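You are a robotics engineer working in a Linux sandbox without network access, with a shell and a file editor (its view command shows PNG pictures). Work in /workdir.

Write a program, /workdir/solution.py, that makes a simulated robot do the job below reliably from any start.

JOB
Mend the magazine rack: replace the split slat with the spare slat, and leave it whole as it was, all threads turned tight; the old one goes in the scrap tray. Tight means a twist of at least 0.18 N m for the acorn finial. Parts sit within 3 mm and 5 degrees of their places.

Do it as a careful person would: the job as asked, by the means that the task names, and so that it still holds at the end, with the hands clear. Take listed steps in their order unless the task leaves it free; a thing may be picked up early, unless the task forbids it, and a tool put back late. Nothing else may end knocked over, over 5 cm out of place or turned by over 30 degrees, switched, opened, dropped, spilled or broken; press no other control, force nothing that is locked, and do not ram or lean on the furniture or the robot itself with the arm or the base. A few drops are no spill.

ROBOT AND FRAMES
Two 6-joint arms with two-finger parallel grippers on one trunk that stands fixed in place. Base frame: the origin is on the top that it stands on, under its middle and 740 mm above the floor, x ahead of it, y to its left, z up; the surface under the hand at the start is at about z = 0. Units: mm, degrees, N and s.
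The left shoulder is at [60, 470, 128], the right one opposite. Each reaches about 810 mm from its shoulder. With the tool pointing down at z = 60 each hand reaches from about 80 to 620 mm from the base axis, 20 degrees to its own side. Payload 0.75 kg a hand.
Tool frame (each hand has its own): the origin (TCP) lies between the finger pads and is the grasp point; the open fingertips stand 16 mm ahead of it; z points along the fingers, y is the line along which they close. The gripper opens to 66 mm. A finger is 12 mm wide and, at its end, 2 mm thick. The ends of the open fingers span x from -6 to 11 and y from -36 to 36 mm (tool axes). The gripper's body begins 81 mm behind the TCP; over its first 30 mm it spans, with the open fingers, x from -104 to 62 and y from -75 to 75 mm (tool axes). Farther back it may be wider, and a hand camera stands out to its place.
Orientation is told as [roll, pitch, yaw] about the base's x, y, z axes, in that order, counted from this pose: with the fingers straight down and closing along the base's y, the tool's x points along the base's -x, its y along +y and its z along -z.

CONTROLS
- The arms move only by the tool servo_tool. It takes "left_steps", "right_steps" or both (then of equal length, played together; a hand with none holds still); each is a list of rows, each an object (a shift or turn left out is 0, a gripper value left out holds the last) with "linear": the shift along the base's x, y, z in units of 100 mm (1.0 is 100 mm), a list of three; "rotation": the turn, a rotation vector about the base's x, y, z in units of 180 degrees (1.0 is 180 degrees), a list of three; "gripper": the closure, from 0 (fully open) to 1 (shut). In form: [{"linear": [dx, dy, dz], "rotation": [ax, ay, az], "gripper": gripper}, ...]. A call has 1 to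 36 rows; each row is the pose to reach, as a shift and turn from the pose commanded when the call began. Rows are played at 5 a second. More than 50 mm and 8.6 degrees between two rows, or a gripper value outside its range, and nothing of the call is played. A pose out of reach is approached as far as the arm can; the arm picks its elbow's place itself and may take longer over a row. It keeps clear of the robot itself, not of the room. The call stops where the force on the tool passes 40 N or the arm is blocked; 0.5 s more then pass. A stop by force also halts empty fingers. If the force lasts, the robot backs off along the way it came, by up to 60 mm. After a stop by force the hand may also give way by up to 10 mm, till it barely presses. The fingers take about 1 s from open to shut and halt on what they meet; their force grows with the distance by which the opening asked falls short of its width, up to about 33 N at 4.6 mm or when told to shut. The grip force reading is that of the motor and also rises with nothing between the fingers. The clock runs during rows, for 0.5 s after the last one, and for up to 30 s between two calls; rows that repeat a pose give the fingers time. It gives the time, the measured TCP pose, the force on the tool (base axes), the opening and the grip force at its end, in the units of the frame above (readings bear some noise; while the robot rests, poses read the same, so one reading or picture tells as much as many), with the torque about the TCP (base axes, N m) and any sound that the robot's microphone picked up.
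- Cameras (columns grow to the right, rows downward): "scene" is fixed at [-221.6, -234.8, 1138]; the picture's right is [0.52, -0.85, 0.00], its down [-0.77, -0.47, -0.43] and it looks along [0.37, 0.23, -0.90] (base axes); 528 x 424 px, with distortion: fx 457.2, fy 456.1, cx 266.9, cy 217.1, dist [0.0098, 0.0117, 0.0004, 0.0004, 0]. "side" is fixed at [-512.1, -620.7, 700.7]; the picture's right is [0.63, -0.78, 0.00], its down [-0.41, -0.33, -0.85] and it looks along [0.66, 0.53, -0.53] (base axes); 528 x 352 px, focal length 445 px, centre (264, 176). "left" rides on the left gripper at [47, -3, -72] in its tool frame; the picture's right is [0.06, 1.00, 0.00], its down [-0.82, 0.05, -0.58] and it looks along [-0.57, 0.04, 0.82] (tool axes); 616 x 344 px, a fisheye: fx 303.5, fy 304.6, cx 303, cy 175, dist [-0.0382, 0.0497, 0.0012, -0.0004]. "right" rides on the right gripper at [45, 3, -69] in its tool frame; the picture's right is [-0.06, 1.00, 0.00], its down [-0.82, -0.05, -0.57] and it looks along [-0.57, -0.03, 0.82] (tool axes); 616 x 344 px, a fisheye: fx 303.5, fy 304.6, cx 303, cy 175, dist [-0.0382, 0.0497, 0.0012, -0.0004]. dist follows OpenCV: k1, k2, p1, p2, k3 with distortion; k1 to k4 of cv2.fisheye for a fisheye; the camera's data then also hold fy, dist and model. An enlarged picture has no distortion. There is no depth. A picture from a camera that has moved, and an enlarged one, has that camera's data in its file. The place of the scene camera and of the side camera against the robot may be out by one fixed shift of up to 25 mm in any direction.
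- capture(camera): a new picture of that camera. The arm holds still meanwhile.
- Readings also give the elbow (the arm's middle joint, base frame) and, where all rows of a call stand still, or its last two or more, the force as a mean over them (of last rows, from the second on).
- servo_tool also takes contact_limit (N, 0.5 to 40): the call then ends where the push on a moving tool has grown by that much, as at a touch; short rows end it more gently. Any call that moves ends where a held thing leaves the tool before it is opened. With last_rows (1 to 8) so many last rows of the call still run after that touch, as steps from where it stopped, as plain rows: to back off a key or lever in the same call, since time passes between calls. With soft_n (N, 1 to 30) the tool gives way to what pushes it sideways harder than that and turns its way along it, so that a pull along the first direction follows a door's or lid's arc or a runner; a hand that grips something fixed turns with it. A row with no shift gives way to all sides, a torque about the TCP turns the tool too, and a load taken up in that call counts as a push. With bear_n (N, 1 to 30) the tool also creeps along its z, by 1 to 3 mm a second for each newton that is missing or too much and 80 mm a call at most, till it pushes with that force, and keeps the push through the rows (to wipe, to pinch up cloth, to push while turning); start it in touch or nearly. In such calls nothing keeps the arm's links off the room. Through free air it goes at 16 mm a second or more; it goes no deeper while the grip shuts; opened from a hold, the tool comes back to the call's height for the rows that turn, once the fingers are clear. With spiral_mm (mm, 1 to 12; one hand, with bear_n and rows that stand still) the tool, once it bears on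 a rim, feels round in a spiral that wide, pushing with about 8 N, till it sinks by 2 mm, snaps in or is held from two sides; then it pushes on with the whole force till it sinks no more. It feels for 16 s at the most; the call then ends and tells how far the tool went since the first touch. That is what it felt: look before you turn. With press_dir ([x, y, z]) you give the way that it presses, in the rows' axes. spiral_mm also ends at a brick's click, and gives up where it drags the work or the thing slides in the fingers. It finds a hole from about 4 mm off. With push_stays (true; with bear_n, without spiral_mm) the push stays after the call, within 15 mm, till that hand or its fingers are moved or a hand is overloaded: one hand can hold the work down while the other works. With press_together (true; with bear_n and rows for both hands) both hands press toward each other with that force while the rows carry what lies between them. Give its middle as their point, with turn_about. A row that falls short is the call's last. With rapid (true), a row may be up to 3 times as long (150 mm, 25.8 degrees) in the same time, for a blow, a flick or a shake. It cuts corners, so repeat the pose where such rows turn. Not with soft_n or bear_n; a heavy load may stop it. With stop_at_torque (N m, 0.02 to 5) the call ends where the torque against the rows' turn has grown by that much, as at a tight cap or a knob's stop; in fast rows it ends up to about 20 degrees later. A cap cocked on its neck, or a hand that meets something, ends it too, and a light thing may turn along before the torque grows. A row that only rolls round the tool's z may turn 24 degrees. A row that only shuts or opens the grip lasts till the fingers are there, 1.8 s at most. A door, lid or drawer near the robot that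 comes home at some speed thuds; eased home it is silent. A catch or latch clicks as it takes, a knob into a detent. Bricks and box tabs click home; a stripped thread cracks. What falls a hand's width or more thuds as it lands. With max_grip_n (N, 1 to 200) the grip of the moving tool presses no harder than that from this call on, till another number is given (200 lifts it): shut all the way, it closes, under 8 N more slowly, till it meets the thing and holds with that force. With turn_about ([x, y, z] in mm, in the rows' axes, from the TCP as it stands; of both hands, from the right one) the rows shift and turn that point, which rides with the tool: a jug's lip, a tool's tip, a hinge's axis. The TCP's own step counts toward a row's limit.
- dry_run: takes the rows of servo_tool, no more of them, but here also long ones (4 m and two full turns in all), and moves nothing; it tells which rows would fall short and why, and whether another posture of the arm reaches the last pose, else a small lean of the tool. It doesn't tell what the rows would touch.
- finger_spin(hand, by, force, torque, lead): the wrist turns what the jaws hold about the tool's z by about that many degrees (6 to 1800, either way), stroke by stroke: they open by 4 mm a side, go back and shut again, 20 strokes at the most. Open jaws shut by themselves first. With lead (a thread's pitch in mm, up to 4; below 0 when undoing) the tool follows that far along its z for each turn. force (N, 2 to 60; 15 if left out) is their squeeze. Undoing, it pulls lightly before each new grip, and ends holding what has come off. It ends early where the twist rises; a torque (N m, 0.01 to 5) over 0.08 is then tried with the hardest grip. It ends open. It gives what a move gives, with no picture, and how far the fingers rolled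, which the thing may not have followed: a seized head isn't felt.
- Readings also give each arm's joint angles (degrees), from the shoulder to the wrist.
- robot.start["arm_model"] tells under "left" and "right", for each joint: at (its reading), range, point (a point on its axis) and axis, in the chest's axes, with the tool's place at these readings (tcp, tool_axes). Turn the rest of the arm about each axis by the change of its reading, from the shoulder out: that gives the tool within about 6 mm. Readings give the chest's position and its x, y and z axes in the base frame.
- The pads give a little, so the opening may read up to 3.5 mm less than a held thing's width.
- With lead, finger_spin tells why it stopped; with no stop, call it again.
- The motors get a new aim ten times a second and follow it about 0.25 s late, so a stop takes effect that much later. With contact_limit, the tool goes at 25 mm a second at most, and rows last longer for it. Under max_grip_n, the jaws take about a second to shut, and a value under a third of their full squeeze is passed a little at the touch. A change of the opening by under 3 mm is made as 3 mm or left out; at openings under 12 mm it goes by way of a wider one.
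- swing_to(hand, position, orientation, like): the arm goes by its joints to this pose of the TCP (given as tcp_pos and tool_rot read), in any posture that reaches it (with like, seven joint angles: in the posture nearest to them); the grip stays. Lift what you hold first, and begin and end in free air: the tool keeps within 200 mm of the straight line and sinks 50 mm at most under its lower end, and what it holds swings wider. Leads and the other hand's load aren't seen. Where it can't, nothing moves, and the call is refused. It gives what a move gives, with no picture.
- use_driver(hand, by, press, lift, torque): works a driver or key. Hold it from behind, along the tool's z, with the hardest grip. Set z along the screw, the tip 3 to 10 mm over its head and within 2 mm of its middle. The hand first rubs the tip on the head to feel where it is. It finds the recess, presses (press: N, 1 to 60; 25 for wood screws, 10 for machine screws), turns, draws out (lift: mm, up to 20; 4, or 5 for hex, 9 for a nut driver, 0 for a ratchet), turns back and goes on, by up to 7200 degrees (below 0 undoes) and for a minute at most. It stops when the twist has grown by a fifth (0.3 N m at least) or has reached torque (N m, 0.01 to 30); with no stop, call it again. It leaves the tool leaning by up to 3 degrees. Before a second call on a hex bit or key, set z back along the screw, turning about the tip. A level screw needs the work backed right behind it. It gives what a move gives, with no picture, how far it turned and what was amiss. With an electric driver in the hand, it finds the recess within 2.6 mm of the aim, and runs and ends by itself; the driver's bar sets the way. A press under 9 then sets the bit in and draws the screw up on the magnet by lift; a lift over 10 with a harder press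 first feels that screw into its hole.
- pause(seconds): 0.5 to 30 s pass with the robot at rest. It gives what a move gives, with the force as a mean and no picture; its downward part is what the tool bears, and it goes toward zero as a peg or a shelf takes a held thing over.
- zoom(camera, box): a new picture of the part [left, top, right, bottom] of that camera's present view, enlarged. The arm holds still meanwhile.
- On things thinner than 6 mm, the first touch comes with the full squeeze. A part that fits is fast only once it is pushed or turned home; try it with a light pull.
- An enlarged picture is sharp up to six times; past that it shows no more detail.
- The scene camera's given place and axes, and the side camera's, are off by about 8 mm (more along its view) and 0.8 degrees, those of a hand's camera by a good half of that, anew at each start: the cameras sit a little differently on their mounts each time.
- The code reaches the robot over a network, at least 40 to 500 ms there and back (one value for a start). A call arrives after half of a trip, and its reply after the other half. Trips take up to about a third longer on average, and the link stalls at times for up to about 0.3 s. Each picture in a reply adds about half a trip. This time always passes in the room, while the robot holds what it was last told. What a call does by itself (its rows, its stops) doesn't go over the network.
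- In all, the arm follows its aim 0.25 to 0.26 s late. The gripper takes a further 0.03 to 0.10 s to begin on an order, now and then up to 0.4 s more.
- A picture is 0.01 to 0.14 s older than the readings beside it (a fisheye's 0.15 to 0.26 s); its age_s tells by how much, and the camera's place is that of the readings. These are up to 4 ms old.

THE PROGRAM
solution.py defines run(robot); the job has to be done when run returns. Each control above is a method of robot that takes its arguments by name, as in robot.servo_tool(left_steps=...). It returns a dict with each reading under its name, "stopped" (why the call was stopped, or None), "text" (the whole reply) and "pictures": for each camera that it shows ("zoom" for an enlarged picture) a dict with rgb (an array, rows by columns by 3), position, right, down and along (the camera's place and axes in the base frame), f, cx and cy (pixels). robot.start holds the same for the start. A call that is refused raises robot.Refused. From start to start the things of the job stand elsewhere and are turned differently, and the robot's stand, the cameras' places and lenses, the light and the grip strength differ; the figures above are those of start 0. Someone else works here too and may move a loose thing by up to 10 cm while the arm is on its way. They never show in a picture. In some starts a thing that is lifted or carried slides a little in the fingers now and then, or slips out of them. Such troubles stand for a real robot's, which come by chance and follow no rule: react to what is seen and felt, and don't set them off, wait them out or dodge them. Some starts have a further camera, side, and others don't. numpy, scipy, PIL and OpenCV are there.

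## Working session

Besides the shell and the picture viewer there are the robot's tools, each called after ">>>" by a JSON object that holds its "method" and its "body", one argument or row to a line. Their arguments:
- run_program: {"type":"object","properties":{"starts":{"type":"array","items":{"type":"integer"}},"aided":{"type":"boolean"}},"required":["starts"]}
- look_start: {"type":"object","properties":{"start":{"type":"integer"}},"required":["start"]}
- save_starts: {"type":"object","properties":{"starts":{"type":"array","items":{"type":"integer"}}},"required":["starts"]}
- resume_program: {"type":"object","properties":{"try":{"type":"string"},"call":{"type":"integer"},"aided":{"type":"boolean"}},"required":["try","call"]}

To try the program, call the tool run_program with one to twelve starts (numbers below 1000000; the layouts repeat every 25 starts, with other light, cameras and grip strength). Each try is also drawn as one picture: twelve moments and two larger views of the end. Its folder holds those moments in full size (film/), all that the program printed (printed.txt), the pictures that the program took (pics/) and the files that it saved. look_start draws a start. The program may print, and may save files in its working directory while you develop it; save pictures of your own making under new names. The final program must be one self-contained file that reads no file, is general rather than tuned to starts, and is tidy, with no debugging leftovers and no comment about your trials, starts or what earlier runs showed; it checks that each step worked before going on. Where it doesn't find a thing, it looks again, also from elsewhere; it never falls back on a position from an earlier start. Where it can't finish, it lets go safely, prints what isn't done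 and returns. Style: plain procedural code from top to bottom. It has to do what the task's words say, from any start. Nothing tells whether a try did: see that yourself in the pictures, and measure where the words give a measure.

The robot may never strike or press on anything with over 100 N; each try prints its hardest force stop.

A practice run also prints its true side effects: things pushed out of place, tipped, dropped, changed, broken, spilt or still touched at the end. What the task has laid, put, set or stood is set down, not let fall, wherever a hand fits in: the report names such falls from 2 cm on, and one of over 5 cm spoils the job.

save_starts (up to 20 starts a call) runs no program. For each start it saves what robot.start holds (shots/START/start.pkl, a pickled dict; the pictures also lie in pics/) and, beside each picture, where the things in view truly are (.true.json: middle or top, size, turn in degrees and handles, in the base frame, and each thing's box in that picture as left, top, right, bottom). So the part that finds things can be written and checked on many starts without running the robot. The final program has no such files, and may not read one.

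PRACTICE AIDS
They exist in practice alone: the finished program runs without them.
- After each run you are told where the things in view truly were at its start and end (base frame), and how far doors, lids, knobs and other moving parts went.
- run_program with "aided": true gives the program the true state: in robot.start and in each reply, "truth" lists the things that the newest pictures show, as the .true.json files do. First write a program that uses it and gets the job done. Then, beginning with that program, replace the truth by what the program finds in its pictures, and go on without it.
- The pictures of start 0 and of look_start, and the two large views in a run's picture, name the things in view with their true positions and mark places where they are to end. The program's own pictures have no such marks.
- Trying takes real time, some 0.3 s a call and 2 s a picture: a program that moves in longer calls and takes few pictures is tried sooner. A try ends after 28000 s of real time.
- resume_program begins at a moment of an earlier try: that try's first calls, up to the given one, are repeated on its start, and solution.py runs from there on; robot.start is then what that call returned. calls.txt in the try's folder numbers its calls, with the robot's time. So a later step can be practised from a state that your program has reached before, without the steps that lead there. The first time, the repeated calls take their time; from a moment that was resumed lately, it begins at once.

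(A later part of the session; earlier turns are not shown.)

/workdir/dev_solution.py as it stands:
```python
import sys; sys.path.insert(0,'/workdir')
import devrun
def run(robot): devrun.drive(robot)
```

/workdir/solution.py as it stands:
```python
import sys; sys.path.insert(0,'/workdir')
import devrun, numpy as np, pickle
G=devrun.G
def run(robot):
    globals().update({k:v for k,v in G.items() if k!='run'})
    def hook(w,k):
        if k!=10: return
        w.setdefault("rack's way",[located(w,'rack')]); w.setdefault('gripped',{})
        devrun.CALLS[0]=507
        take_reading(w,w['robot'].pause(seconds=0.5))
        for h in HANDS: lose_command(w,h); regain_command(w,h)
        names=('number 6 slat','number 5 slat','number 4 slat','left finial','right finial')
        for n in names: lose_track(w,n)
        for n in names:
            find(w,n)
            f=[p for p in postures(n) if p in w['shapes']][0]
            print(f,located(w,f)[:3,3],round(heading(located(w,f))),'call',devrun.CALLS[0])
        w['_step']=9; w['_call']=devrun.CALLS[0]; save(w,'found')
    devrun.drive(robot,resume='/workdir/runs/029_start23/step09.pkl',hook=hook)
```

```bash
cd /workdir && for f in 585_left.png 588_left.png 578_left.png 573_left.png; do python3 t30.py $f 2>&1 | grep -v place | cut -c1-170; done; ls v/f_*
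```

```text
585_left.png [197.07 406.88 343.67]
   left finial share 0.42 n 12 [-0.6  4.6  0.   0.  -0.   0. ]
   fallen left finial share 0.38 n 21 [ 3.9  3.4 -0.  11.9  0.  -2.7]
   fallen left finial share 0.30 n 15 [ 4.7  1.8  0.  -1.4 -0.  -1.7]
   fallen left finial share 0.24 n 10 [ 4.4 -0.7  0.   3.5 -0.  -1.3]
   fallen left finial share 0.25 n 10 [ 3.5 -3.1  0.   1.  -0.  -3.7]
   fallen left finial share 0.18 n 9 [ 1.2 -4.8  0.  -4.3 -0.   0.3]
   fallen left finial share 0.30 n 15 [ -0.  -13.9  -0.    2.7  -0.   -2.1]
   fallen left finial share 0.16 n 8 [-4.2 -2.7  0.  -1.   0.   1.2]
   fallen left finial share 0.21 n 9 [-4.8 -1.8  0.  -0.5  0.  -1.8]
   fallen left finial share 0.23 n 11 [-3.3  4.4  0.   3.4  0.  -0.2]
   fallen left finial share 0.19 n 10 [-2.   6.2  0.   1.1  0.  -0. ]
   fallen left finial share 0.27 n 13 [-0.   5.7 -0.   0.4  0.   0.6]
   fallen left finial share 0.53 n 24 [ 1.5  5.6  0.  -6.8 -0.   3.1]
True [('fallen left finial', array([400.09, 408.04,  14.3 ]), array([ -6.67,   1.79, -26.83]))]
588_left.png [310.34 337.05 341.42]
   left finial share 0.46 n 12 [ 2.7  6.3  0.   0.  -0.   0. ]
   fallen left finial share 0.43 n 21 [ 3.7  8.   0.  -0.1 -0.  -6.3]
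   fallen left finial share 0.34 n 16 [ 6.1  5.8  0.  -3.5 -0.  -5.6]
   fallen left finial share 0.24 n 13 [ 7.5  1.4  0.   9.9 -0.  -2.7]
   fallen left finial share 0.25 n 12 [ 6.6 -2.8 -0.   3.8 -0.   0.2]
   fallen left finial share 0.19 n 10 [ 4.5 -5.9  0.  -3.2 -0.   0.8]
   fallen left finial share 0.35 n 17 [  1.7 -17.2   0.    4.9  -0.    2.1]
   fallen left finial share 0.18 n 9 [-4.  -7.1  0.   4.2  0.  -2.1]
   fallen left finial share 0.20 n 10 [-6.7 -2.7  0.  -0.4  0.  -0.2]
   fallen left finial share 0.20 n 10 [-1.4 -8.7 -0.   0.2  0.   2.1]
   fallen left finial share 0.25 n 12 [-5.8  5.8  0.   1.7  0.   3.1]
   fallen left finial share 0.29 n 15 [-3.6  7.8  0.   5.4  0.  -0.7]
   fallen left finial share 0.41 n 20 [-0.4  8.5 -0.   1.6  0.   4.1]
True [('left finial', array([398.64, 406.26,  -0.  ]), array([-0., -0.,  0.]))]
578_left.png [199.87 267.24 342.96]
   left finial share 0.06 n 1 [ 0.3  6.1  0.   0.  -0.   0. ]
   fallen left finial share 0.07 n 1 [-3.7 -0.1 -0.1 -0.8  0.   0.4]
   fallen left finial share 0.08 n 1 [-2.8  2.  -0.1  0.1  0.  -0. ]
   fallen left finial share 0.10 n 3 [-1.8  3.7 -0.1  0.8  0.   0.1]
   fallen left finial share 0.17 n 5 [ 0.8  3.6 -0.1  7.1  0.  -0.3]
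   fallen left finial share 0.10 n 3 [ 1.9  3.5 -0.1  0.4 -0.   0.1]
   fallen left finial share 0.10 n 3 [ 3.1  1.4 -0.1  2.8 -0.   0.6]
   fallen left finial share 0.10 n 4 [ 4.1 -1.6 -0.1 -0.9 -0.  -1.9]
   fallen left finial share 0.06 n 2 [ 2.7 -4.  -0.1  1.4 -0.   0.6]
   fallen left finial share 0.12 n 5 [ 4.4 -2.8 -0.1 -0.  -0.   0.1]
   fallen left finial share 0.10 n 3 [-1.8 -7.2 -0.1 -0.1 -0.   0.4]
   fallen left finial share 0.08 n 2 [-0.8 -5.5 -0.1 -2.3  0.   0.7]
   fallen left finial share 0.18 n 4 [-4.4 -2.8 -0.1 -2.1  0.   0.8]
   left finial share 0.11 n 2 [-0.3 -1.7  0.  -0.   0.   0. ]
   fallen left finial share 0.25 n 11 [ 0.5  4.4 -0.  -3.  -0.   0.6]
   fallen left finial share 0.07 n 3 [-1.1 -0.4  0.  -0.9  0.   0.4]
   fallen left finial share 0.06 n 3 [-3.3  2.1  0.   0.3  0.   2.7]
   fallen left finial share 0.11 n 4 [ 0.3 -0.2 -0.   1.1 -0.  -3.3]
   fallen left finial share 0.06 n 2 [-0.8  1.5  0.  -1.   0.   2.3]
   fallen left finial share 0.09 n 4 [ 0.4  1.3 -0.   2.2  0.  -1.6]
   fallen left finial share 0.15 n 7 [ 1.   1.5 -0.   4.6 -0.   0.1]
   fallen left finial share 0.13 n 6 [ 3.6  0.8  0.  -5.3 -0.  -4.3]
   fallen left finial share 0.08 n 4 [ 1.7 -0.4  0.  -1.2 -0.  -3.5]
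   fallen left finial share 0.10 n 4 [-0.8  2.  -0.   1.4  0.   3.7]
   fallen left finial share 0.10 n 4 [-0.3 -4.6  0.   1.1  0.  -3.7]
   fallen left finial share 0.09 n 4 [-2.8 -2.9  0.   0.   0.  -0.3]
   left finial share 0.02 n 0 [ 0.9 -4.1 -0.  -0.  -0.   0. ]
   fallen left finial share 0.34 n 17 [ -2.2 -21.5  -0.   -4.7  -0.   -0.6]
   fallen left finial share 0.05 n 2 [ 1.8 -3.6 -0.   0.9 -0.   0.6]
   fallen left finial share 0.07 n 2 [-11.3  -7.3  -0.   -0.3   0.    3.2]
   fallen left finial share 0.13 n 5 [-13.   -0.7  -0.    1.5   0.   -2.8]
   fallen left finial share 0.04 n 1 [-1.4  1.2 -0.   0.7  0.  -0.9]
   fallen left finial share 0.05 n 2 [ 2.3  3.9  0.   1.1 -0.  -1.6]
   fallen left finial share 0.19 n 7 [-1.4  4.2 -0.  -5.8  0.   0.6]
   fallen left finial share 0.10 n 4 [ 0.8  3.8 -0.  -0.9  0.  -1.8]
   fallen left finial share 0.07 n 2 [ 1.8  1.2 -0.   1.1 -0.   0.3]
   fallen left finial share 0.12 n 5 [13.1 -0.9 -0.   1.1 -0.   0.9]
   fallen left finial share 0.03 n 1 [ 2.5 -1.9 -0.   0.2 -0.   0.8]
   fallen left finial share 0.06 n 2 [-0.9 -2.3  0.   1.   0.   1. ]
False []
573_left.png [327.43 331.69 321.14]
False []
Traceback (most recent call last):
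  File "/workdir/t30.py", line 21, in <module>
    best=max((o for o in OUT if o[0].startswith('fallen')),key=lambda o:o[1]['share'])
ValueError: max() iterable argument is empty
v/f_578_left.png
v/f_585_left.png
v/f_588_left.png
```

>>> {"method": "resume_program", "body": {
  "try": "031_start23",
  "call": 507,
  "aided": true
}}

```text
start 23: the program ran to its end; ended at 2041 s after 651 calls; force stops 0; side effects: none; picture: runs/034_start23/film.png
truly, at the start (base frame, mm): ash slat middle [128.0, -100.0, 56.0], turned -90.0 degrees; ash slat middle [128.0, -100.0, 81.0], turned -90.0 degrees; spare slat middle [101.0, -308.0, 12.0], turned 14.0 degrees; ash slat middle [128.0, -100.0, 131.0], turned -90.0 degrees; ash slat middle [128.0, -100.0, 156.0], turned -90.0 degrees; ash slat middle [128.0, -100.0, 181.0], turned -90.0 degrees; top rail middle [128.0, -100.0, 204.0], turned -90.0 degrees; acorn finial middle [128.0, 36.0, 231.0], turned -90.0 degrees; acorn finial middle [128.0, -236.0, 231.0], turned -90.0 degrees; split slat middle [128.0, -100.0, 106.0], turned -90.0 degrees; scrap top [180.0, 210.0, 4.0], turned -90.0 degrees; magazine rack middle [191.0, -100.0, 125.0], turned -90.0 degrees; leaflet middle [470.0, -448.0, 133.0], turned -91.0 degrees
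truly, at the end (base frame, mm): ash slat middle [127.0, -101.0, 56.0], turned -90.0 degrees; ash slat middle [127.0, -101.0, 81.0], turned -90.0 degrees; spare slat middle [128.0, -101.0, 106.0], turned -90.0 degrees; ash slat middle [128.0, -101.0, 156.0], turned -90.0 degrees; ash slat middle [127.0, -101.0, 131.0], turned -90.0 degrees; ash slat middle [128.0, -101.0, 181.0], turned -90.0 degrees; top rail middle [128.0, -102.0, 204.0], turned -90.0 degrees; acorn finial middle [128.0, 35.0, 231.0], turned -136.0 degrees; acorn finial middle [127.0, -237.0, 231.0], turned 116.0 degrees; split slat middle [178.0, 221.0, 16.0], turned 180.0 degrees; scrap top [180.0, 210.0, 4.0], turned -90.0 degrees; leaflet middle [470.0, -448.0, 133.0], turned -91.0 degrees; magazine rack middle [190.0, -101.0, 125.0], turned -90.0 degrees; scrap tray middle [180.0, 210.0, 18.0], turned -90.0 degrees
fallen number 6 slat [349.55 429.34   6.  ] -88 call 514
fallen number 5 slat [204.1  312.22   5.99] -90 call 517
fallen number 4 slat [422.72 159.48   6.  ] 1 call 531
left finial [399.33 405.73   0.  ] 0 call 534
right finial [ 291.93 -218.39   -0.  ] 0 call 538
The rack is mended.
```

```bash
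cd /workdir; grep -v '^mv\|^  see\|there\|place \|drag\|STROKE\|GAP\|HOVER\|DOWN' runs/034_start23/log.txt | cut -c1-170 | head -90
```

```text
SAVED found clock 986.8
=== STEP 10 fit the spare slat call 538 clock 986.8
GRIP spare slat 12.632720947265625 right [  96.98 -309.67   12.4 ] 103.71740832461134 [  0. -22.   8.] [0. 0. 0.]
HELD True [-0.64 -0.03 -0.48 -0.02  0.33 -0.11]
HELD True [-0.7  -0.02 -0.27 -0.02  0.14 -0.11]
HOME [-0.73 -0.71 -0.71  0.02 -0.71  0.59]
SAVED step10 clock 1052.5
   at call 579
=== STEP 11 fit the number 4 slat call 579 clock 1052.5
GRIP fallen number 4 slat 3.1363229751586914 left [422.7 159.2   6. ] 1.2565384921091098 [ 0. 95. 14.] [0. 0. 0.]
HELD True [-0.45 -0.04  0.71 -0.   -0.93 -0.06]
HELD True [-0.12 -0.1  -0.12 -0.08 -0.05 -0.21]
HELD True [ 0.01 -0.11  0.04 -0.09  0.03 -0.27]
HOME [-0.22 -1.2  -1.29  0.29 -1.21  0.84]
SAVED step11 clock 1148.7
   at call 638
=== STEP 12 fit the number 5 slat call 638 clock 1148.7
GRIP fallen number 5 slat -1.22454833984375 left [204.03 311.88   5.99] -90.127078705257 [ 0.  0. 14.] [0. 0. 0.]
HELD True [-0.91 -0.07 -1.71 -0.05  1.04 -0.1 ]
HELD True [ 0.02  0.06  0.06  0.01 -0.46  0.06]
HELD True [ 0.32  0.08 -1.62  0.01  0.13  0.07]
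GRIP number 5 slat 36.34388732910156 right [ 211.99 -329.11   12.42] 90.06944561212143 [  0. -12.   8.] [0. 0. 0.]
HELD True [ 0.56  0.   -0.77  0.01  0.18  0.03]
HELD True [ 0.65  0.   -0.58  0.01  0.17  0.03]
HOME [-0.39 -0.49 -1.09  0.21 -0.5   0.39]
SAVED step12 clock 1282.9
   at call 717
=== STEP 13 fit the number 6 slat call 717 clock 1282.9
GRIP fallen number 6 slat 19.217376708984375 left [349.49 429.19   6.  ] 91.70446262879527 [ 0. 20. 14.] [0. 0. 0.]
HELD True [-0.14 -0.04 -0.37 -0.01  0.4   0.03]
HELD True [ 3.95 -0.19 -2.17 -0.02  0.07 -0.18]
HELD True [ 4.02 -0.13 -2.46  0.02  0.18 -0.19]
GRIP number 6 slat 35.121337890625 right [ 210.46 -328.67   12.44] 89.96523726328874 [  0. -12.   8.] [0. 0. 0.]
HELD True [ 0.68  0.03 -0.7   0.02  0.1   0.01]
HELD True [ 0.64  0.02 -0.43  0.01  0.17 -0.05]
HOME [-0.94 -0.87 -0.94  0.1  -0.87  0.34]
SAVED step13 clock 1412.8
   at call 796
=== STEP 14 fit the top rail call 796 clock 1412.8
GRIP top rail 42.581009847212954 left [464.27 240.26   8.  ] 0.3580178222025143 [ 0.  12.  10.5] [0. 0. 0.]
HELD True [-0.54 -0.06 -0.23  0.01 -0.73  0.11]
HELD True [-0.22 -0.1  -0.6   0.01 -1.07  0.16]
HOME [-0.51  1.48 -0.74 -2.05  1.47 -0.71]
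SAVED step14 clock 1506.7
   at call 875
=== STEP 15 fit the left finial call 875 clock 1506.7
GRIP left finial 67.98797607421875 left [399.86 405.77   0.  ] -104.9999999989558 [ 0.  0. 25.] [0. 0. 0.]
GRIP fallen left finial 38.2681884765625 left [405.96 414.06  14.3 ] -4.279361159744524 [0. 0. 5.] [ -0.   -58.6  170.19]
HELD True [-0.79  0.02  0.84 -0.    1.62  0.02]
HELD True [-0.84  0.02  0.67 -0.    0.03  0.01]
GRIP left finial 31.009979248046875 left [414.   250.17  -0.  ] -120.00000000156352 [ 0.  0. 25.] [0. 0. 0.]
HELD True [-0.34 -0.05  0.42 -0.06 -0.01  0.  ]
HELD True [-0.43 -0.04  0.57 -0.05 -0.03  0.  ]
STOPPED call 989 stopped in row 15 (left hand): the torque grew by the amount asked; the commanded pose is now the measured one
TWISTS [0.2  0.26 0.24 0.24 0.29 0.24 0.3  0.36]
SAVED step15 clock 1768.0
   at call 1010
=== STEP 16 fit the right finial call 1010 clock 1768.0
GRIP right finial 21.348648071289062 right [ 291.99 -218.57   -0.  ] -165.00000001189582 [ 0.  0. 25.] [-35.   0.   0.]
HELD True [ 0.26  0.06 -1.06  0.05 -0.    0.03]
HELD True [ 0.22  0.1  -0.97  0.08 -0.    0.05]
GRIP right finial 19.042068481445312 right [ 313.12 -269.05   -0.09] -135.6741776316254 [ 0.  0. 25.] [0. 0. 0.]
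HELD True [0.03 0.07 0.04 0.09 0.01 0.  ]
HELD True [-0.12  0.08  0.41  0.1   0.    0.  ]
STOPPED call 1112 stopped in row 25 (right hand): the torque grew by the amount asked; the commanded pose is now the measured one
TWISTS [0.2  0.23 0.25 0.32 0.34 0.43]
SAVED step16 clock 2003.7
   at call 1133
=== STEP 17 slide the rack back call 1133 clock 2003.7
PLAN right [(array([163.1 , -59.11]), np.float64(-0.4406029336325145)), (array([ 123.25, -101.37]), np.float64(0.1889358703736738))]
SLID [-0.68 -1.1  -0.1  -0.09  0.04 -0.12]
PLAN right [(array([ 122.92, -101.96]), np.float64(0.13004891044959718)), (array([ 123.26, -101.45]), np.float64(0.193962460426462))]
SAVED step17 clock 2034.1
   at call 1155
=== STEP 18 leave the hands clear call 1155 clock 2034.1
SAVED step18 clock 2034.1
   at call 1155
=== STEP 19 leave the hands clear call 1155 clock 2034.1
SAVED step19 clock 2041.1
   at call 1158
```

View /workdir/runs/034_start23/film.png

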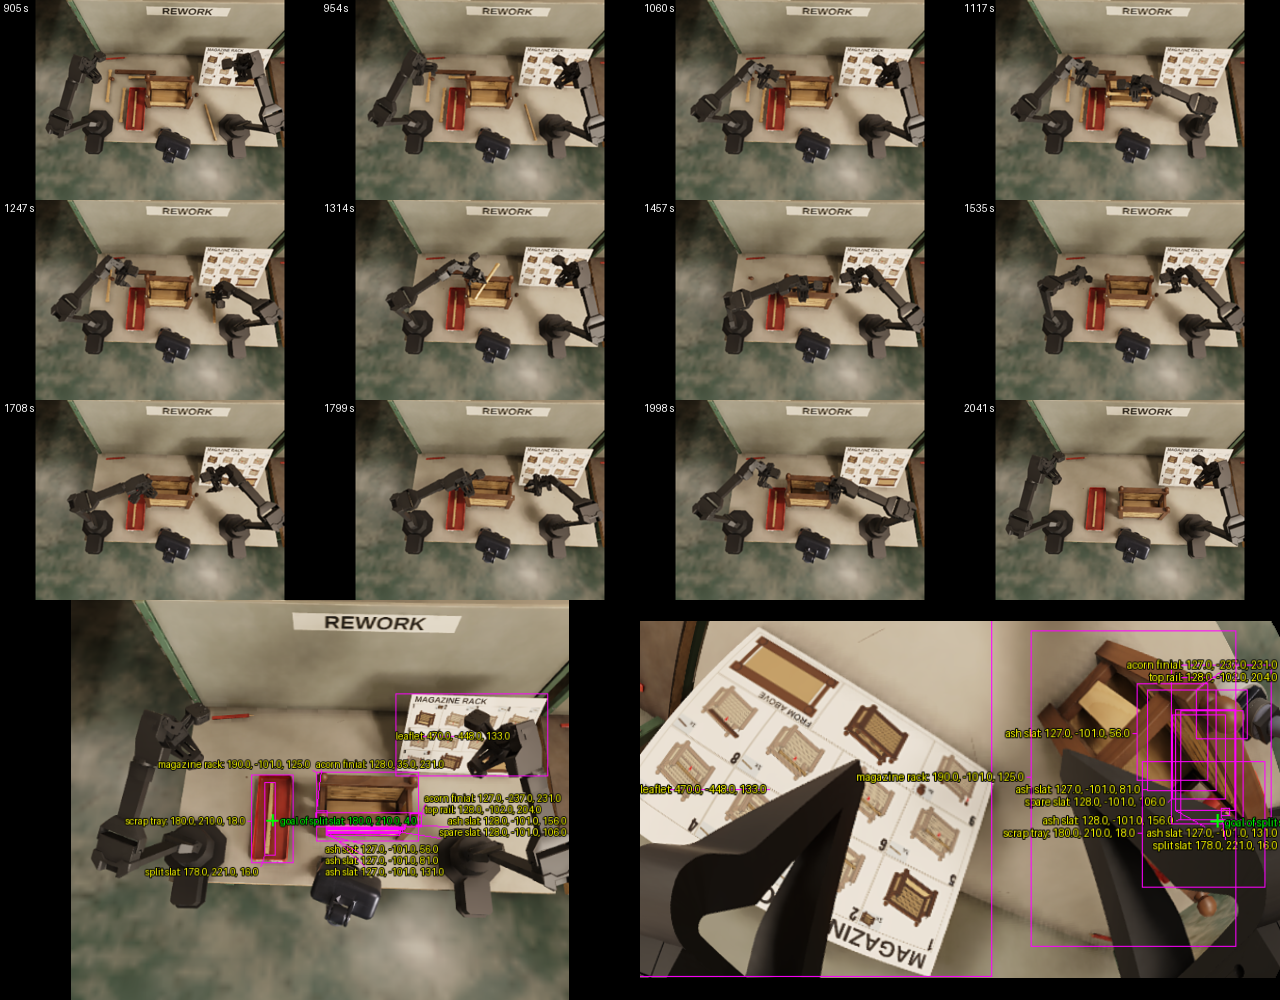

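```bash
cd /workdir && cp solution.py test_fallen.py && cp dev_solution.py solution.py && rm -rf src_v9 && cp -r src src_v9
```

```text
(no output)
```

>>> {"method": "run_program", "body": {
  "starts": [45,49,51,52,53,54,55,56,57,58,59,60],
  "aided": true
}}

```text
start 45: the program ran to its end; ended at 1418 s after 769 calls; force stops 0; side effects: none; picture: runs/035_start45/film.png
truly, at the start (base frame, mm): ash slat middle [128.0, -100.0, 56.0], turned -90.0 degrees; ash slat middle [128.0, -100.0, 81.0], turned -90.0 degrees; spare slat middle [119.0, -317.0, 12.0], turned -180.0 degrees; ash slat middle [128.0, -100.0, 131.0], turned -90.0 degrees; ash slat middle [128.0, -100.0, 156.0], turned -90.0 degrees; ash slat middle [128.0, -100.0, 181.0], turned -90.0 degrees; top rail middle [128.0, -100.0, 204.0], turned -90.0 degrees; acorn finial middle [128.0, 36.0, 231.0], turned -90.0 degrees; acorn finial middle [128.0, -236.0, 231.0], turned -90.0 degrees; split slat middle [128.0, -100.0, 106.0], turned -90.0 degrees; scrap top [180.0, 210.0, 4.0], turned -90.0 degrees; magazine rack middle [191.0, -100.0, 125.0], turned -90.0 degrees; leaflet middle [486.0, -439.0, 133.0], turned -95.0 degrees
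truly, at the end (base frame, mm): ash slat middle [128.0, -99.0, 56.0], turned -90.0 degrees; ash slat middle [129.0, -99.0, 81.0], turned -90.0 degrees; spare slat middle [128.0, -98.0, 106.0], turned 90.0 degrees; ash slat middle [129.0, -99.0, 131.0], turned -90.0 degrees; ash slat middle [129.0, -99.0, 156.0], turned -90.0 degrees; ash slat middle [129.0, -99.0, 181.0], turned -90.0 degrees; top rail middle [129.0, -99.0, 204.0], turned -90.0 degrees; acorn finial middle [129.0, 37.0, 231.0], turned 161.0 degrees; acorn finial middle [128.0, -235.0, 231.0], turned 38.0 degrees; split slat middle [180.0, 220.0, 16.0], turned -180.0 degrees; scrap top [180.0, 210.0, 4.0], turned -90.0 degrees; leaflet middle [486.0, -439.0, 133.0], turned -95.0 degrees; scrap tray middle [180.0, 210.0, 18.0], turned -90.0 degrees; magazine rack middle [191.0, -99.0, 125.0], turned -90.0 degrees
The rack is mended.

start 49: the program ran to its end; ended at 1233 s after 770 calls; force stops 0; side effects: none; picture: runs/035_start49/film.png
truly, at the start (base frame, mm): ash slat middle [128.0, -50.0, 56.0], turned -90.0 degrees; ash slat middle [128.0, -50.0, 81.0], turned -90.0 degrees; spare slat middle [157.0, -314.0, 12.0], turned 179.0 degrees; ash slat middle [128.0, -50.0, 131.0], turned -90.0 degrees; ash slat middle [128.0, -50.0, 156.0], turned -90.0 degrees; ash slat middle [128.0, -50.0, 181.0], turned -90.0 degrees; top rail middle [128.0, -50.0, 204.0], turned -90.0 degrees; acorn finial middle [128.0, 86.0, 231.0], turned -90.0 degrees; acorn finial middle [128.0, -186.0, 231.0], turned -90.0 degrees; split slat middle [128.0, -50.0, 106.0], turned -90.0 degrees; scrap top [180.0, 260.0, 4.0], turned -90.0 degrees; magazine rack middle [191.0, -50.0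, 125.0], turned -90.0 degrees; leaflet middle [507.0, -438.0, 133.0], turned -89.0 degrees; scrap tray middle [180.0, 260.0, 18.0], turned -90.0 degrees
truly, at the end (base frame, mm): ash slat middle [127.0, -51.0, 56.0], turned -90.0 degrees; ash slat middle [127.0, -51.0, 81.0], turned -90.0 degrees; spare slat middle [127.0, -50.0, 106.0], turned 90.0 degrees; ash slat middle [127.0, -51.0, 131.0], turned -90.0 degrees; ash slat middle [127.0, -51.0, 156.0], turned -90.0 degrees; ash slat middle [127.0, -51.0, 181.0], turned -90.0 degrees; top rail middle [127.0, -51.0, 204.0], turned -90.0 degrees; acorn finial middle [127.0, 85.0, 231.0], turned 153.0 degrees; acorn finial middle [127.0, -187.0, 231.0], turned 131.0 degrees; split slat middle [178.0, 261.0, 16.0], turned -180.0 degrees; scrap top [180.0, 260.0, 4.0], turned -90.0 degrees; leaflet middle [507.0, -438.0, 133.0], turned -89.0 degrees; scrap tray middle [180.0, 260.0, 18.0], turned -90.0 degrees; magazine rack middle [190.0, -51.0, 125.0], turned -90.0 degrees
The rack is mended.

start 51: the program ran to its end; ended at 1284 s after 788 calls; force stops 0; side effects: none; picture: runs/035_start51/film.png
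truly, at the start (base frame, mm): ash slat middle [78.0, -50.0, 56.0], turned -90.0 degrees; ash slat middle [78.0, -50.0, 81.0], turned -90.0 degrees; spare slat middle [122.0, -318.0, 12.0], turned -22.0 degrees; ash slat middle [78.0, -50.0, 131.0], turned -90.0 degrees; ash slat middle [78.0, -50.0, 156.0], turned -90.0 degrees; ash slat middle [78.0, -50.0, 181.0], turned -90.0 degrees; top rail middle [78.0, -50.0, 204.0], turned -90.0 degrees; acorn finial middle [78.0, 86.0, 231.0], turned -90.0 degrees; acorn finial middle [78.0, -186.0, 231.0], turned -90.0 degrees; split slat middle [78.0, -50.0, 106.0], turned -90.0 degrees; scrap top [130.0, 260.0, 4.0], turned -90.0 degrees; leaflet middle [445.0, -363.0, 133.0], turned -84.0 degrees; magazine rack middle [141.0, -50.0, 125.0], turned -90.0 degrees; carpenter pencil middle [539.0, 457.0, 4.0], turned -84.0 degrees; scrap tray middle [130.0, 260.0, 18.0], turned -90.0 degrees
truly, at the end (base frame, mm): ash slat middle [78.0, -49.0, 56.0], turned -90.0 degrees; ash slat middle [78.0, -49.0, 81.0], turned -90.0 degrees; spare slat middle [78.0, -48.0, 106.0], turned -90.0 degrees; ash slat middle [78.0, -49.0, 131.0], turned -90.0 degrees; ash slat middle [78.0, -49.0, 156.0], turned -90.0 degrees; ash slat middle [78.0, -49.0, 181.0], turned -90.0 degrees; top rail middle [78.0, -49.0, 204.0], turned -90.0 degrees; acorn finial middle [78.0, 87.0, 231.0], turned 144.0 degrees; acorn finial middle [77.0, -185.0, 231.0], turned 130.0 degrees; split slat middle [125.0, 262.0, 16.0], turned 180.0 degrees; scrap top [130.0, 260.0, 4.0], turned -90.0 degrees; leaflet middle [445.0, -363.0, 133.0], turned -84.0 degrees; scrap tray middle [130.0, 260.0, 18.0], turned -90.0 degrees; magazine rack middle [141.0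, -49.0, 125.0], turned -90.0 degrees; carpenter pencil middle [539.0, 457.0, 4.0], turned -84.0 degrees
The rack is mended.

start 52: the program ran to its end; ended at 1657 s after 1100 calls; force stops 0; side effects: none; picture: runs/035_start52/film.png
truly, at the start (base frame, mm): ash slat middle [78.0, -50.0, 56.0], turned -90.0 degrees; ash slat middle [78.0, -50.0, 81.0], turned -90.0 degrees; spare slat middle [140.0, -295.0, 12.0], turned 5.0 degrees; ash slat middle [78.0, -50.0, 131.0], turned -90.0 degrees; ash slat middle [78.0, -50.0, 156.0], turned -90.0 degrees; ash slat middle [78.0, -50.0, 181.0], turned -90.0 degrees; top rail middle [78.0, -50.0, 204.0], turned -90.0 degrees; acorn finial middle [78.0, 86.0, 231.0], turned -90.0 degrees; acorn finial middle [78.0, -186.0, 231.0], turned -90.0 degrees; split slat middle [78.0, -50.0, 106.0], turned -90.0 degrees; scrap top [130.0, 260.0, 4.0], turned -90.0 degrees; leaflet middle [469.0, -336.0, 133.0], turned -91.0 degrees; magazine rack middle [141.0, -50.0, 125.0], turned -90.0 degrees; carpenter pencil middle [539.0, 457.0, 4.0], turned -84.0 degrees; scrap tray middle [130.0, 260.0, 18.0], turned -90.0 degrees
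truly, at the end (base frame, mm): ash slat middle [77.0, -49.0, 56.0], turned -90.0 degrees; ash slat middle [77.0, -49.0, 81.0], turned -90.0 degrees; spare slat middle [77.0, -48.0, 106.0], turned -90.0 degrees; ash slat middle [77.0, -49.0, 131.0], turned -90.0 degrees; ash slat middle [77.0, -49.0, 156.0], turned -90.0 degrees; ash slat middle [77.0, -49.0, 181.0], turned -90.0 degrees; top rail middle [77.0, -49.0, 204.0], turned -90.0 degrees; acorn finial middle [77.0, 87.0, 231.0], turned 53.0 degrees; acorn finial middle [77.0, -185.0, 231.0], turned 53.0 degrees; split slat middle [128.0, 259.0, 16.0], turned 180.0 degrees; scrap top [130.0, 260.0, 4.0], turned -90.0 degrees; leaflet middle [469.0, -336.0, 133.0], turned -91.0 degrees; scrap tray middle [130.0, 260.0, 18.0], turned -90.0 degrees; magazine rack middle [140.0, -48.0, 125.0], turned -90.0 degrees
Trying to fit the number 6 slat: the number 6 slat cannot be made out over the rack
Trying to fit the number 6 slat: the number 6 slat cannot be made out over the rack
Trying to fit the number 6 slat: the number 6 slat cannot be made out over the rack
Trying to fit the number 6 slat: the number 6 slat cannot be made out over the rack
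Trying to fit the number 6 slat: the number 6 slat cannot be made out over the rack
The rack is mended.

start 53: the program ran to its end; ended at 1349 s after 751 calls; force stops 0; side effects: none; picture: runs/035_start53/film.png
truly, at the start (base frame, mm): ash slat middle [78.0, -50.0, 56.0], turned -90.0 degrees; ash slat middle [78.0, -50.0, 81.0], turned -90.0 degrees; spare slat middle [122.0, -317.0, 12.0], turned -175.0 degrees; ash slat middle [78.0, -50.0, 131.0], turned -90.0 degrees; ash slat middle [78.0, -50.0, 156.0], turned -90.0 degrees; ash slat middle [78.0, -50.0, 181.0], turned -90.0 degrees; top rail middle [78.0, -50.0, 204.0], turned -90.0 degrees; acorn finial middle [78.0, 86.0, 231.0], turned -90.0 degrees; acorn finial middle [78.0, -186.0, 231.0], turned -90.0 degrees; split slat middle [78.0, -50.0, 106.0], turned -90.0 degrees; scrap top [130.0, 260.0, 4.0], turned -90.0 degrees; leaflet middle [458.0, -313.0, 133.0], turned -94.0 degrees; magazine rack middle [141.0, -50.0, 125.0], turned -90.0 degrees; carpenter pencil middle [539.0, 457.0, 4.0], turned -84.0 degrees; scrap tray middle [130.0, 260.0, 18.0], turned -90.0 degrees
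truly, at the end (base frame, mm): ash slat middle [78.0, -50.0, 56.0], turned -90.0 degrees; ash slat middle [79.0, -50.0, 81.0], turned -90.0 degrees; spare slat middle [79.0, -49.0, 106.0], turned 90.0 degrees; ash slat middle [79.0, -50.0, 131.0], turned -90.0 degrees; ash slat middle [79.0, -50.0, 156.0], turned -90.0 degrees; ash slat middle [79.0, -50.0, 181.0], turned -90.0 degrees; top rail middle [79.0, -50.0, 204.0], turned -90.0 degrees; acorn finial middle [78.0, 86.0, 231.0], turned 162.0 degrees; acorn finial middle [79.0, -186.0, 231.0], turned -130.0 degrees; split slat middle [130.0, 259.0, 16.0], turned 180.0 degrees; scrap top [130.0, 260.0, 4.0], turned -90.0 degrees; leaflet middle [458.0, -313.0, 133.0], turned -94.0 degrees; scrap tray middle [130.0, 260.0, 18.0], turned -90.0 degrees; magazine rack middle [142.0, -50.0, 125.0], turned -90.0 degrees; carpenter pencil middle [539.0, 457.0, 4.0], turned -84.0 degrees
The rack is mended.

start 54: the program ran to its end; ended at 1212 s after 784 calls; force stops 0; side effects: none; picture: runs/035_start54/film.png
truly, at the start (base frame, mm): ash slat middle [78.0, -100.0, 56.0], turned -90.0 degrees; ash slat middle [78.0, -100.0, 81.0], turned -90.0 degrees; spare slat middle [75.0, -330.0, 12.0], turned -169.0 degrees; ash slat middle [78.0, -100.0, 131.0], turned -90.0 degrees; ash slat middle [78.0, -100.0, 156.0], turned -90.0 degrees; ash slat middle [78.0, -100.0, 181.0], turned -90.0 degrees; top rail middle [78.0, -100.0, 204.0], turned -90.0 degrees; acorn finial middle [78.0, 36.0, 231.0], turned -90.0 degrees; acorn finial middle [78.0, -236.0, 231.0], turned -90.0 degrees; split slat middle [78.0, -100.0, 106.0], turned -90.0 degrees; scrap top [130.0, 210.0, 4.0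], turned -90.0 degrees; leaflet middle [475.0, -359.0, 133.0], turned -93.0 degrees; magazine rack middle [141.0, -100.0, 125.0], turned -90.0 degrees; carpenter pencil middle [539.0, 407.0, 4.0], turned -84.0 degrees
truly, at the end (base frame, mm): ash slat middle [78.0, -101.0, 56.0], turned -90.0 degrees; ash slat middle [78.0, -101.0, 81.0], turned -90.0 degrees; spare slat middle [79.0, -101.0, 106.0], turned 90.0 degrees; ash slat middle [79.0, -101.0, 131.0], turned -90.0 degrees; ash slat middle [79.0, -101.0, 156.0], turned -90.0 degrees; ash slat middle [79.0, -101.0, 181.0], turned -90.0 degrees; top rail middle [79.0, -102.0, 204.0], turned -90.0 degrees; acorn finial middle [79.0, 35.0, 231.0], turned 148.0 degrees; acorn finial middle [78.0, -237.0, 231.0], turned 116.0 degrees; split slat middle [126.0, 223.0, 16.0], turned 180.0 degrees; scrap top [130.0, 210.0, 4.0], turned -90.0 degrees; leaflet middle [475.0, -359.0, 133.0], turned -93.0 degrees; magazine rack middle [141.0, -101.0, 125.0], turned -90.0 degrees; scrap tray middle [130.0, 210.0, 18.0], turned -90.0 degrees
The rack is mended.

start 55: the program ran to its end; ended at 1468 s after 912 calls; force stops 0; side effects: none; picture: runs/035_start55/film.png
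truly, at the start (base frame, mm): ash slat middle [128.0, -100.0, 56.0], turned -90.0 degrees; ash slat middle [128.0, -100.0, 81.0], turned -90.0 degrees; spare slat middle [261.0, -442.0, 12.0], turned 71.0 degrees; ash slat middle [128.0, -100.0, 131.0], turned -90.0 degrees; ash slat middle [128.0, -100.0, 156.0], turned -90.0 degrees; ash slat middle [128.0, -100.0, 181.0], turned -90.0 degrees; top rail middle [128.0, -100.0, 204.0], turned -90.0 degrees; acorn finial middle [128.0, 36.0, 231.0], turned -90.0 degrees; acorn finial middle [128.0, -236.0, 231.0], turned -90.0 degrees; split slat middle [128.0, -100.0, 106.0], turned -90.0 degrees; scrap top [180.0, 210.0, 4.0], turned -90.0 degrees; leaflet middle [484.0, -344.0, 133.0], turned -82.0 degrees; magazine rack middle [191.0, -100.0, 125.0], turned -90.0 degrees
truly, at the end (base frame, mm): ash slat middle [127.0, -99.0, 56.0], turned -90.0 degrees; ash slat middle [127.0, -99.0, 81.0], turned -90.0 degrees; spare slat middle [127.0, -99.0, 106.0], turned -90.0 degrees; ash slat middle [127.0, -100.0, 131.0], turned -90.0 degrees; ash slat middle [127.0, -100.0, 156.0], turned -90.0 degrees; ash slat middle [127.0, -100.0, 181.0], turned -90.0 degrees; top rail middle [127.0, -100.0, 204.0], turned -90.0 degrees; acorn finial middle [127.0, 36.0, 231.0], turned 150.0 degrees; acorn finial middle [127.0, -236.0, 231.0], turned -15.0 degrees; split slat middle [180.0, 222.0, 16.0], turned -180.0 degrees; scrap top [180.0, 210.0, 4.0], turned -90.0 degrees; leaflet middle [484.0, -344.0, 133.0], turned -82.0 degrees; scrap tray middle [180.0, 210.0, 18.0], turned -90.0 degrees; magazine rack middle [190.0, -100.0, 125.0], turned -90.0 degrees
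The rack is mended.

start 56: the program ran to its end; ended at 1325 s after 870 calls; force stops 0; side effects: none; picture: runs/035_start56/film.png
truly, at the start (base frame, mm): ash slat middle [78.0, -50.0, 56.0], turned -90.0 degrees; ash slat middle [78.0, -50.0, 81.0], turned -90.0 degrees; spare slat middle [82.0, -309.0, 12.0], turned -167.0 degrees; ash slat middle [78.0, -50.0, 131.0], turned -90.0 degrees; ash slat middle [78.0, -50.0, 156.0], turned -90.0 degrees; ash slat middle [78.0, -50.0, 181.0], turned -90.0 degrees; top rail middle [78.0, -50.0, 204.0], turned -90.0 degrees; acorn finial middle [78.0, 86.0, 231.0], turned -90.0 degrees; acorn finial middle [78.0, -186.0, 231.0], turned -90.0 degrees; split slat middle [78.0, -50.0, 106.0], turned -90.0 degrees; scrap top [130.0, 260.0, 4.0], turned -90.0 degrees; leaflet middle [459.0, -442.0, 133.0], turned -84.0 degrees; carpenter pencil middle [539.0, 457.0, 4.0], turned -84.0 degrees; magazine rack middle [141.0, -50.0, 125.0], turned -90.0 degrees; scrap tray middle [130.0, 260.0, 18.0], turned -90.0 degrees
truly, at the end (base frame, mm): ash slat middle [78.0, -52.0, 56.0], turned -90.0 degrees; ash slat middle [78.0, -52.0, 81.0], turned -90.0 degrees; spare slat middle [78.0, -52.0, 106.0], turned 90.0 degrees; ash slat middle [78.0, -53.0, 131.0], turned -90.0 degrees; ash slat middle [78.0, -53.0, 156.0], turned -90.0 degrees; ash slat middle [78.0, -52.0, 181.0], turned -90.0 degrees; top rail middle [78.0, -53.0, 204.0], turned -90.0 degrees; acorn finial middle [78.0, 84.0, 231.0], turned 159.0 degrees; acorn finial middle [78.0, -188.0, 231.0], turned 28.0 degrees; split slat middle [128.0, 260.0, 16.0], turned 180.0 degrees; scrap top [130.0, 260.0, 4.0], turned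 -90.0 degrees; leaflet middle [459.0, -442.0, 133.0], turned -84.0 degrees; scrap tray middle [130.0, 260.0, 18.0], turned -90.0 degrees; magazine rack middle [141.0, -52.0, 125.0], turned -90.0 degrees
Trying to take off the number 4 slat: the number 4 slat slipped out of the fingers
The rack is mended.

start 57: the program ran to its end; ended at 1394 s after 726 calls; force stops 0; side effects: none; picture: runs/035_start57/film.png
truly, at the start (base frame, mm): ash slat middle [128.0, -50.0, 56.0], turned -90.0 degrees; ash slat middle [128.0, -50.0, 81.0], turned -90.0 degrees; spare slat middle [192.0, -315.0, 12.0], turned 172.0 degrees; ash slat middle [128.0, -50.0, 131.0], turned -90.0 degrees; ash slat middle [128.0, -50.0, 156.0], turned -90.0 degrees; ash slat middle [128.0, -50.0, 181.0], turned -90.0 degrees; top rail middle [128.0, -50.0, 204.0], turned -90.0 degrees; acorn finial middle [128.0, 86.0, 231.0], turned -90.0 degrees; acorn finial middle [128.0, -186.0, 231.0], turned -90.0 degrees; split slat middle [128.0, -50.0, 106.0], turned -90.0 degrees; scrap top [180.0, 260.0, 4.0], turned -90.0 degrees; leaflet middle [496.0, -335.0, 133.0], turned -79.0 degrees; magazine rack middle [191.0, -50.0, 125.0], turned -90.0 degrees; scrap tray middle [180.0, 260.0, 18.0], turned -90.0 degrees
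truly, at the end (base frame, mm): ash slat middle [128.0, -50.0, 56.0], turned -90.0 degrees; ash slat middle [128.0, -50.0, 81.0], turned -90.0 degrees; spare slat middle [128.0, -49.0, 106.0], turned 90.0 degrees; ash slat middle [128.0, -50.0, 131.0], turned -90.0 degrees; ash slat middle [129.0, -50.0, 156.0], turned -90.0 degrees; ash slat middle [129.0, -50.0, 181.0], turned -90.0 degrees; top rail middle [129.0, -50.0, 204.0], turned -90.0 degrees; acorn finial middle [127.0, 86.0, 231.0], turned 140.0 degrees; acorn finial middle [129.0, -186.0, 231.0], turned -41.0 degrees; split slat middle [180.0, 260.0, 16.0], turned -180.0 degrees; scrap top [180.0, 260.0, 4.0], turned -90.0 degrees; leaflet middle [496.0, -335.0, 133.0], turned -79.0 degrees; scrap tray middle [180.0, 260.0, 18.0], turned -90.0 degrees; magazine rack middle [191.0, -49.0, 125.0], turned -90.0 degrees
The rack is mended.

start 58: the program ran to its end; ended at 1351 s after 739 calls; force stops 0; side effects: none; picture: runs/035_start58/film.png
truly, at the start (base frame, mm): ash slat middle [128.0, -50.0, 56.0], turned -90.0 degrees; ash slat middle [128.0, -50.0, 81.0], turned -90.0 degrees; spare slat middle [248.0, -274.0, 12.0], turned 168.0 degrees; ash slat middle [128.0, -50.0, 131.0], turned -90.0 degrees; ash slat middle [128.0, -50.0, 156.0], turned -90.0 degrees; ash slat middle [128.0, -50.0, 181.0], turned -90.0 degrees; top rail middle [128.0, -50.0, 204.0], turned -90.0 degrees; acorn finial middle [128.0, 86.0, 231.0], turned -90.0 degrees; acorn finial middle [128.0, -186.0, 231.0], turned -90.0 degrees; split slat middle [128.0, -50.0, 106.0], turned -90.0 degrees; scrap top [180.0, 260.0, 4.0], turned -90.0 degrees; magazine rack middle [191.0, -50.0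, 125.0], turned -90.0 degrees; leaflet middle [520.0, -453.0, 133.0], turned -89.0 degrees; scrap tray middle [180.0, 260.0, 18.0], turned -90.0 degrees
truly, at the end (base frame, mm): ash slat middle [129.0, -49.0, 56.0], turned -90.0 degrees; ash slat middle [129.0, -50.0, 81.0], turned -90.0 degrees; spare slat middle [129.0, -49.0, 106.0], turned 90.0 degrees; ash slat middle [129.0, -50.0, 131.0], turned -90.0 degrees; ash slat middle [129.0, -50.0, 156.0], turned -90.0 degrees; ash slat middle [129.0, -50.0, 181.0], turned -90.0 degrees; top rail middle [129.0, -50.0, 204.0], turned -90.0 degrees; acorn finial middle [129.0, 87.0, 231.0], turned 143.0 degrees; acorn finial middle [129.0, -185.0, 231.0], turned 22.0 degrees; split slat middle [182.0, 258.0, 16.0], turned 179.0 degrees; scrap top [180.0, 260.0, 4.0], turned -90.0 degrees; scrap tray middle [180.0, 260.0, 18.0], turned -90.0 degrees; leaflet middle [520.0, -453.0, 133.0], turned -89.0 degrees; magazine rack middle [192.0, -50.0, 125.0], turned -90.0 degrees
The rack is mended.

start 59: the program ran to its end; ended at 1269 s after 826 calls; force stops 0; side effects: none; picture: runs/035_start59/film.png
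truly, at the start (base frame, mm): ash slat middle [128.0, -100.0, 56.0], turned -90.0 degrees; ash slat middle [128.0, -100.0, 81.0], turned -90.0 degrees; spare slat middle [323.0, -295.0, 12.0], turned -86.0 degrees; ash slat middle [128.0, -100.0, 131.0], turned -90.0 degrees; ash slat middle [128.0, -100.0, 156.0], turned -90.0 degrees; ash slat middle [128.0, -100.0, 181.0], turned -90.0 degrees; top rail middle [128.0, -100.0, 204.0], turned -90.0 degrees; acorn finial middle [128.0, 36.0, 231.0], turned -90.0 degrees; acorn finial middle [128.0, -236.0, 231.0], turned -90.0 degrees; split slat middle [128.0, -100.0, 106.0], turned -90.0 degrees; scrap top [180.0, 210.0, 4.0], turned -90.0 degrees; magazine rack middle [191.0, -100.0, 125.0], turned -90.0 degrees; leaflet middle [492.0, -476.0, 133.0], turned -100.0 degrees; scrap tray middle [180.0, 210.0, 18.0], turned -90.0 degrees; carpenter pencil middle [589.0, 407.0, 4.0], turned -84.0 degrees
truly, at the end (base frame, mm): ash slat middle [129.0, -100.0, 56.0], turned -90.0 degrees; ash slat middle [129.0, -100.0, 81.0], turned -90.0 degrees; spare slat middle [129.0, -100.0, 106.0], turned -90.0 degrees; ash slat middle [129.0, -100.0, 131.0], turned -90.0 degrees; ash slat middle [129.0, -100.0, 156.0], turned -90.0 degrees; ash slat middle [129.0, -100.0, 181.0], turned -90.0 degrees; top rail middle [129.0, -101.0, 204.0], turned -90.0 degrees; acorn finial middle [130.0, 36.0, 231.0], turned 153.0 degrees; acorn finial middle [128.0, -236.0, 231.0], turned -9.0 degrees; split slat middle [178.0, 221.0, 16.0], turned 179.0 degrees; scrap top [180.0, 210.0, 4.0], turned -90.0 degrees; leaflet middle [492.0, -476.0, 133.0], turned -100.0 degrees; magazine rack middle [192.0, -100.0, 125.0], turned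 -90.0 degrees; scrap tray middle [180.0, 210.0, 18.0], turned -90.0 degrees
The rack is mended.

start 60: the program ran to its end; ended at 1558 s after 869 calls; force stops 0; side effects: none; picture: runs/035_start60/film.png
truly, at the start (base frame, mm): ash slat middle [128.0, -100.0, 56.0], turned -90.0 degrees; ash slat middle [128.0, -100.0, 81.0], turned -90.0 degrees; spare slat middle [116.0, -340.0, 12.0], turned -4.0 degrees; ash slat middle [128.0, -100.0, 131.0], turned -90.0 degrees; ash slat middle [128.0, -100.0, 156.0], turned -90.0 degrees; ash slat middle [128.0, -100.0, 181.0], turned -90.0 degrees; top rail middle [128.0, -100.0, 204.0], turned -90.0 degrees; acorn finial middle [128.0, 36.0, 231.0], turned -90.0 degrees; acorn finial middle [128.0, -236.0, 231.0], turned -90.0 degrees; split slat middle [128.0, -100.0, 106.0], turned -90.0 degrees; scrap top [180.0, 210.0, 4.0], turned -90.0 degrees; leaflet middle [416.0, -369.0, 133.0], turned -96.0 degrees; magazine rack middle [191.0, -100.0, 125.0], turned -90.0 degrees
truly, at the end (base frame, mm): ash slat middle [127.0, -100.0, 56.0], turned -90.0 degrees; ash slat middle [127.0, -100.0, 81.0], turned -90.0 degrees; spare slat middle [127.0, -100.0, 106.0], turned -90.0 degrees; ash slat middle [127.0, -100.0, 131.0], turned -90.0 degrees; ash slat middle [128.0, -100.0, 156.0], turned -90.0 degrees; ash slat middle [128.0, -100.0, 181.0], turned -90.0 degrees; top rail middle [128.0, -101.0, 204.0], turned -90.0 degrees; acorn finial middle [127.0, 36.0, 231.0], turned 152.0 degrees; acorn finial middle [127.0, -236.0, 231.0], turned 43.0 degrees; split slat middle [180.0, 220.0, 16.0], turned 180.0 degrees; scrap top [180.0, 210.0, 4.0], turned -90.0 degrees; leaflet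 middle [416.0, -369.0, 133.0], turned -96.0 degrees; magazine rack middle [190.0, -100.0, 125.0], turned -90.0 degrees; scrap tray middle [180.0, 210.0, 18.0], turned -90.0 degrees
The rack is mended.
```

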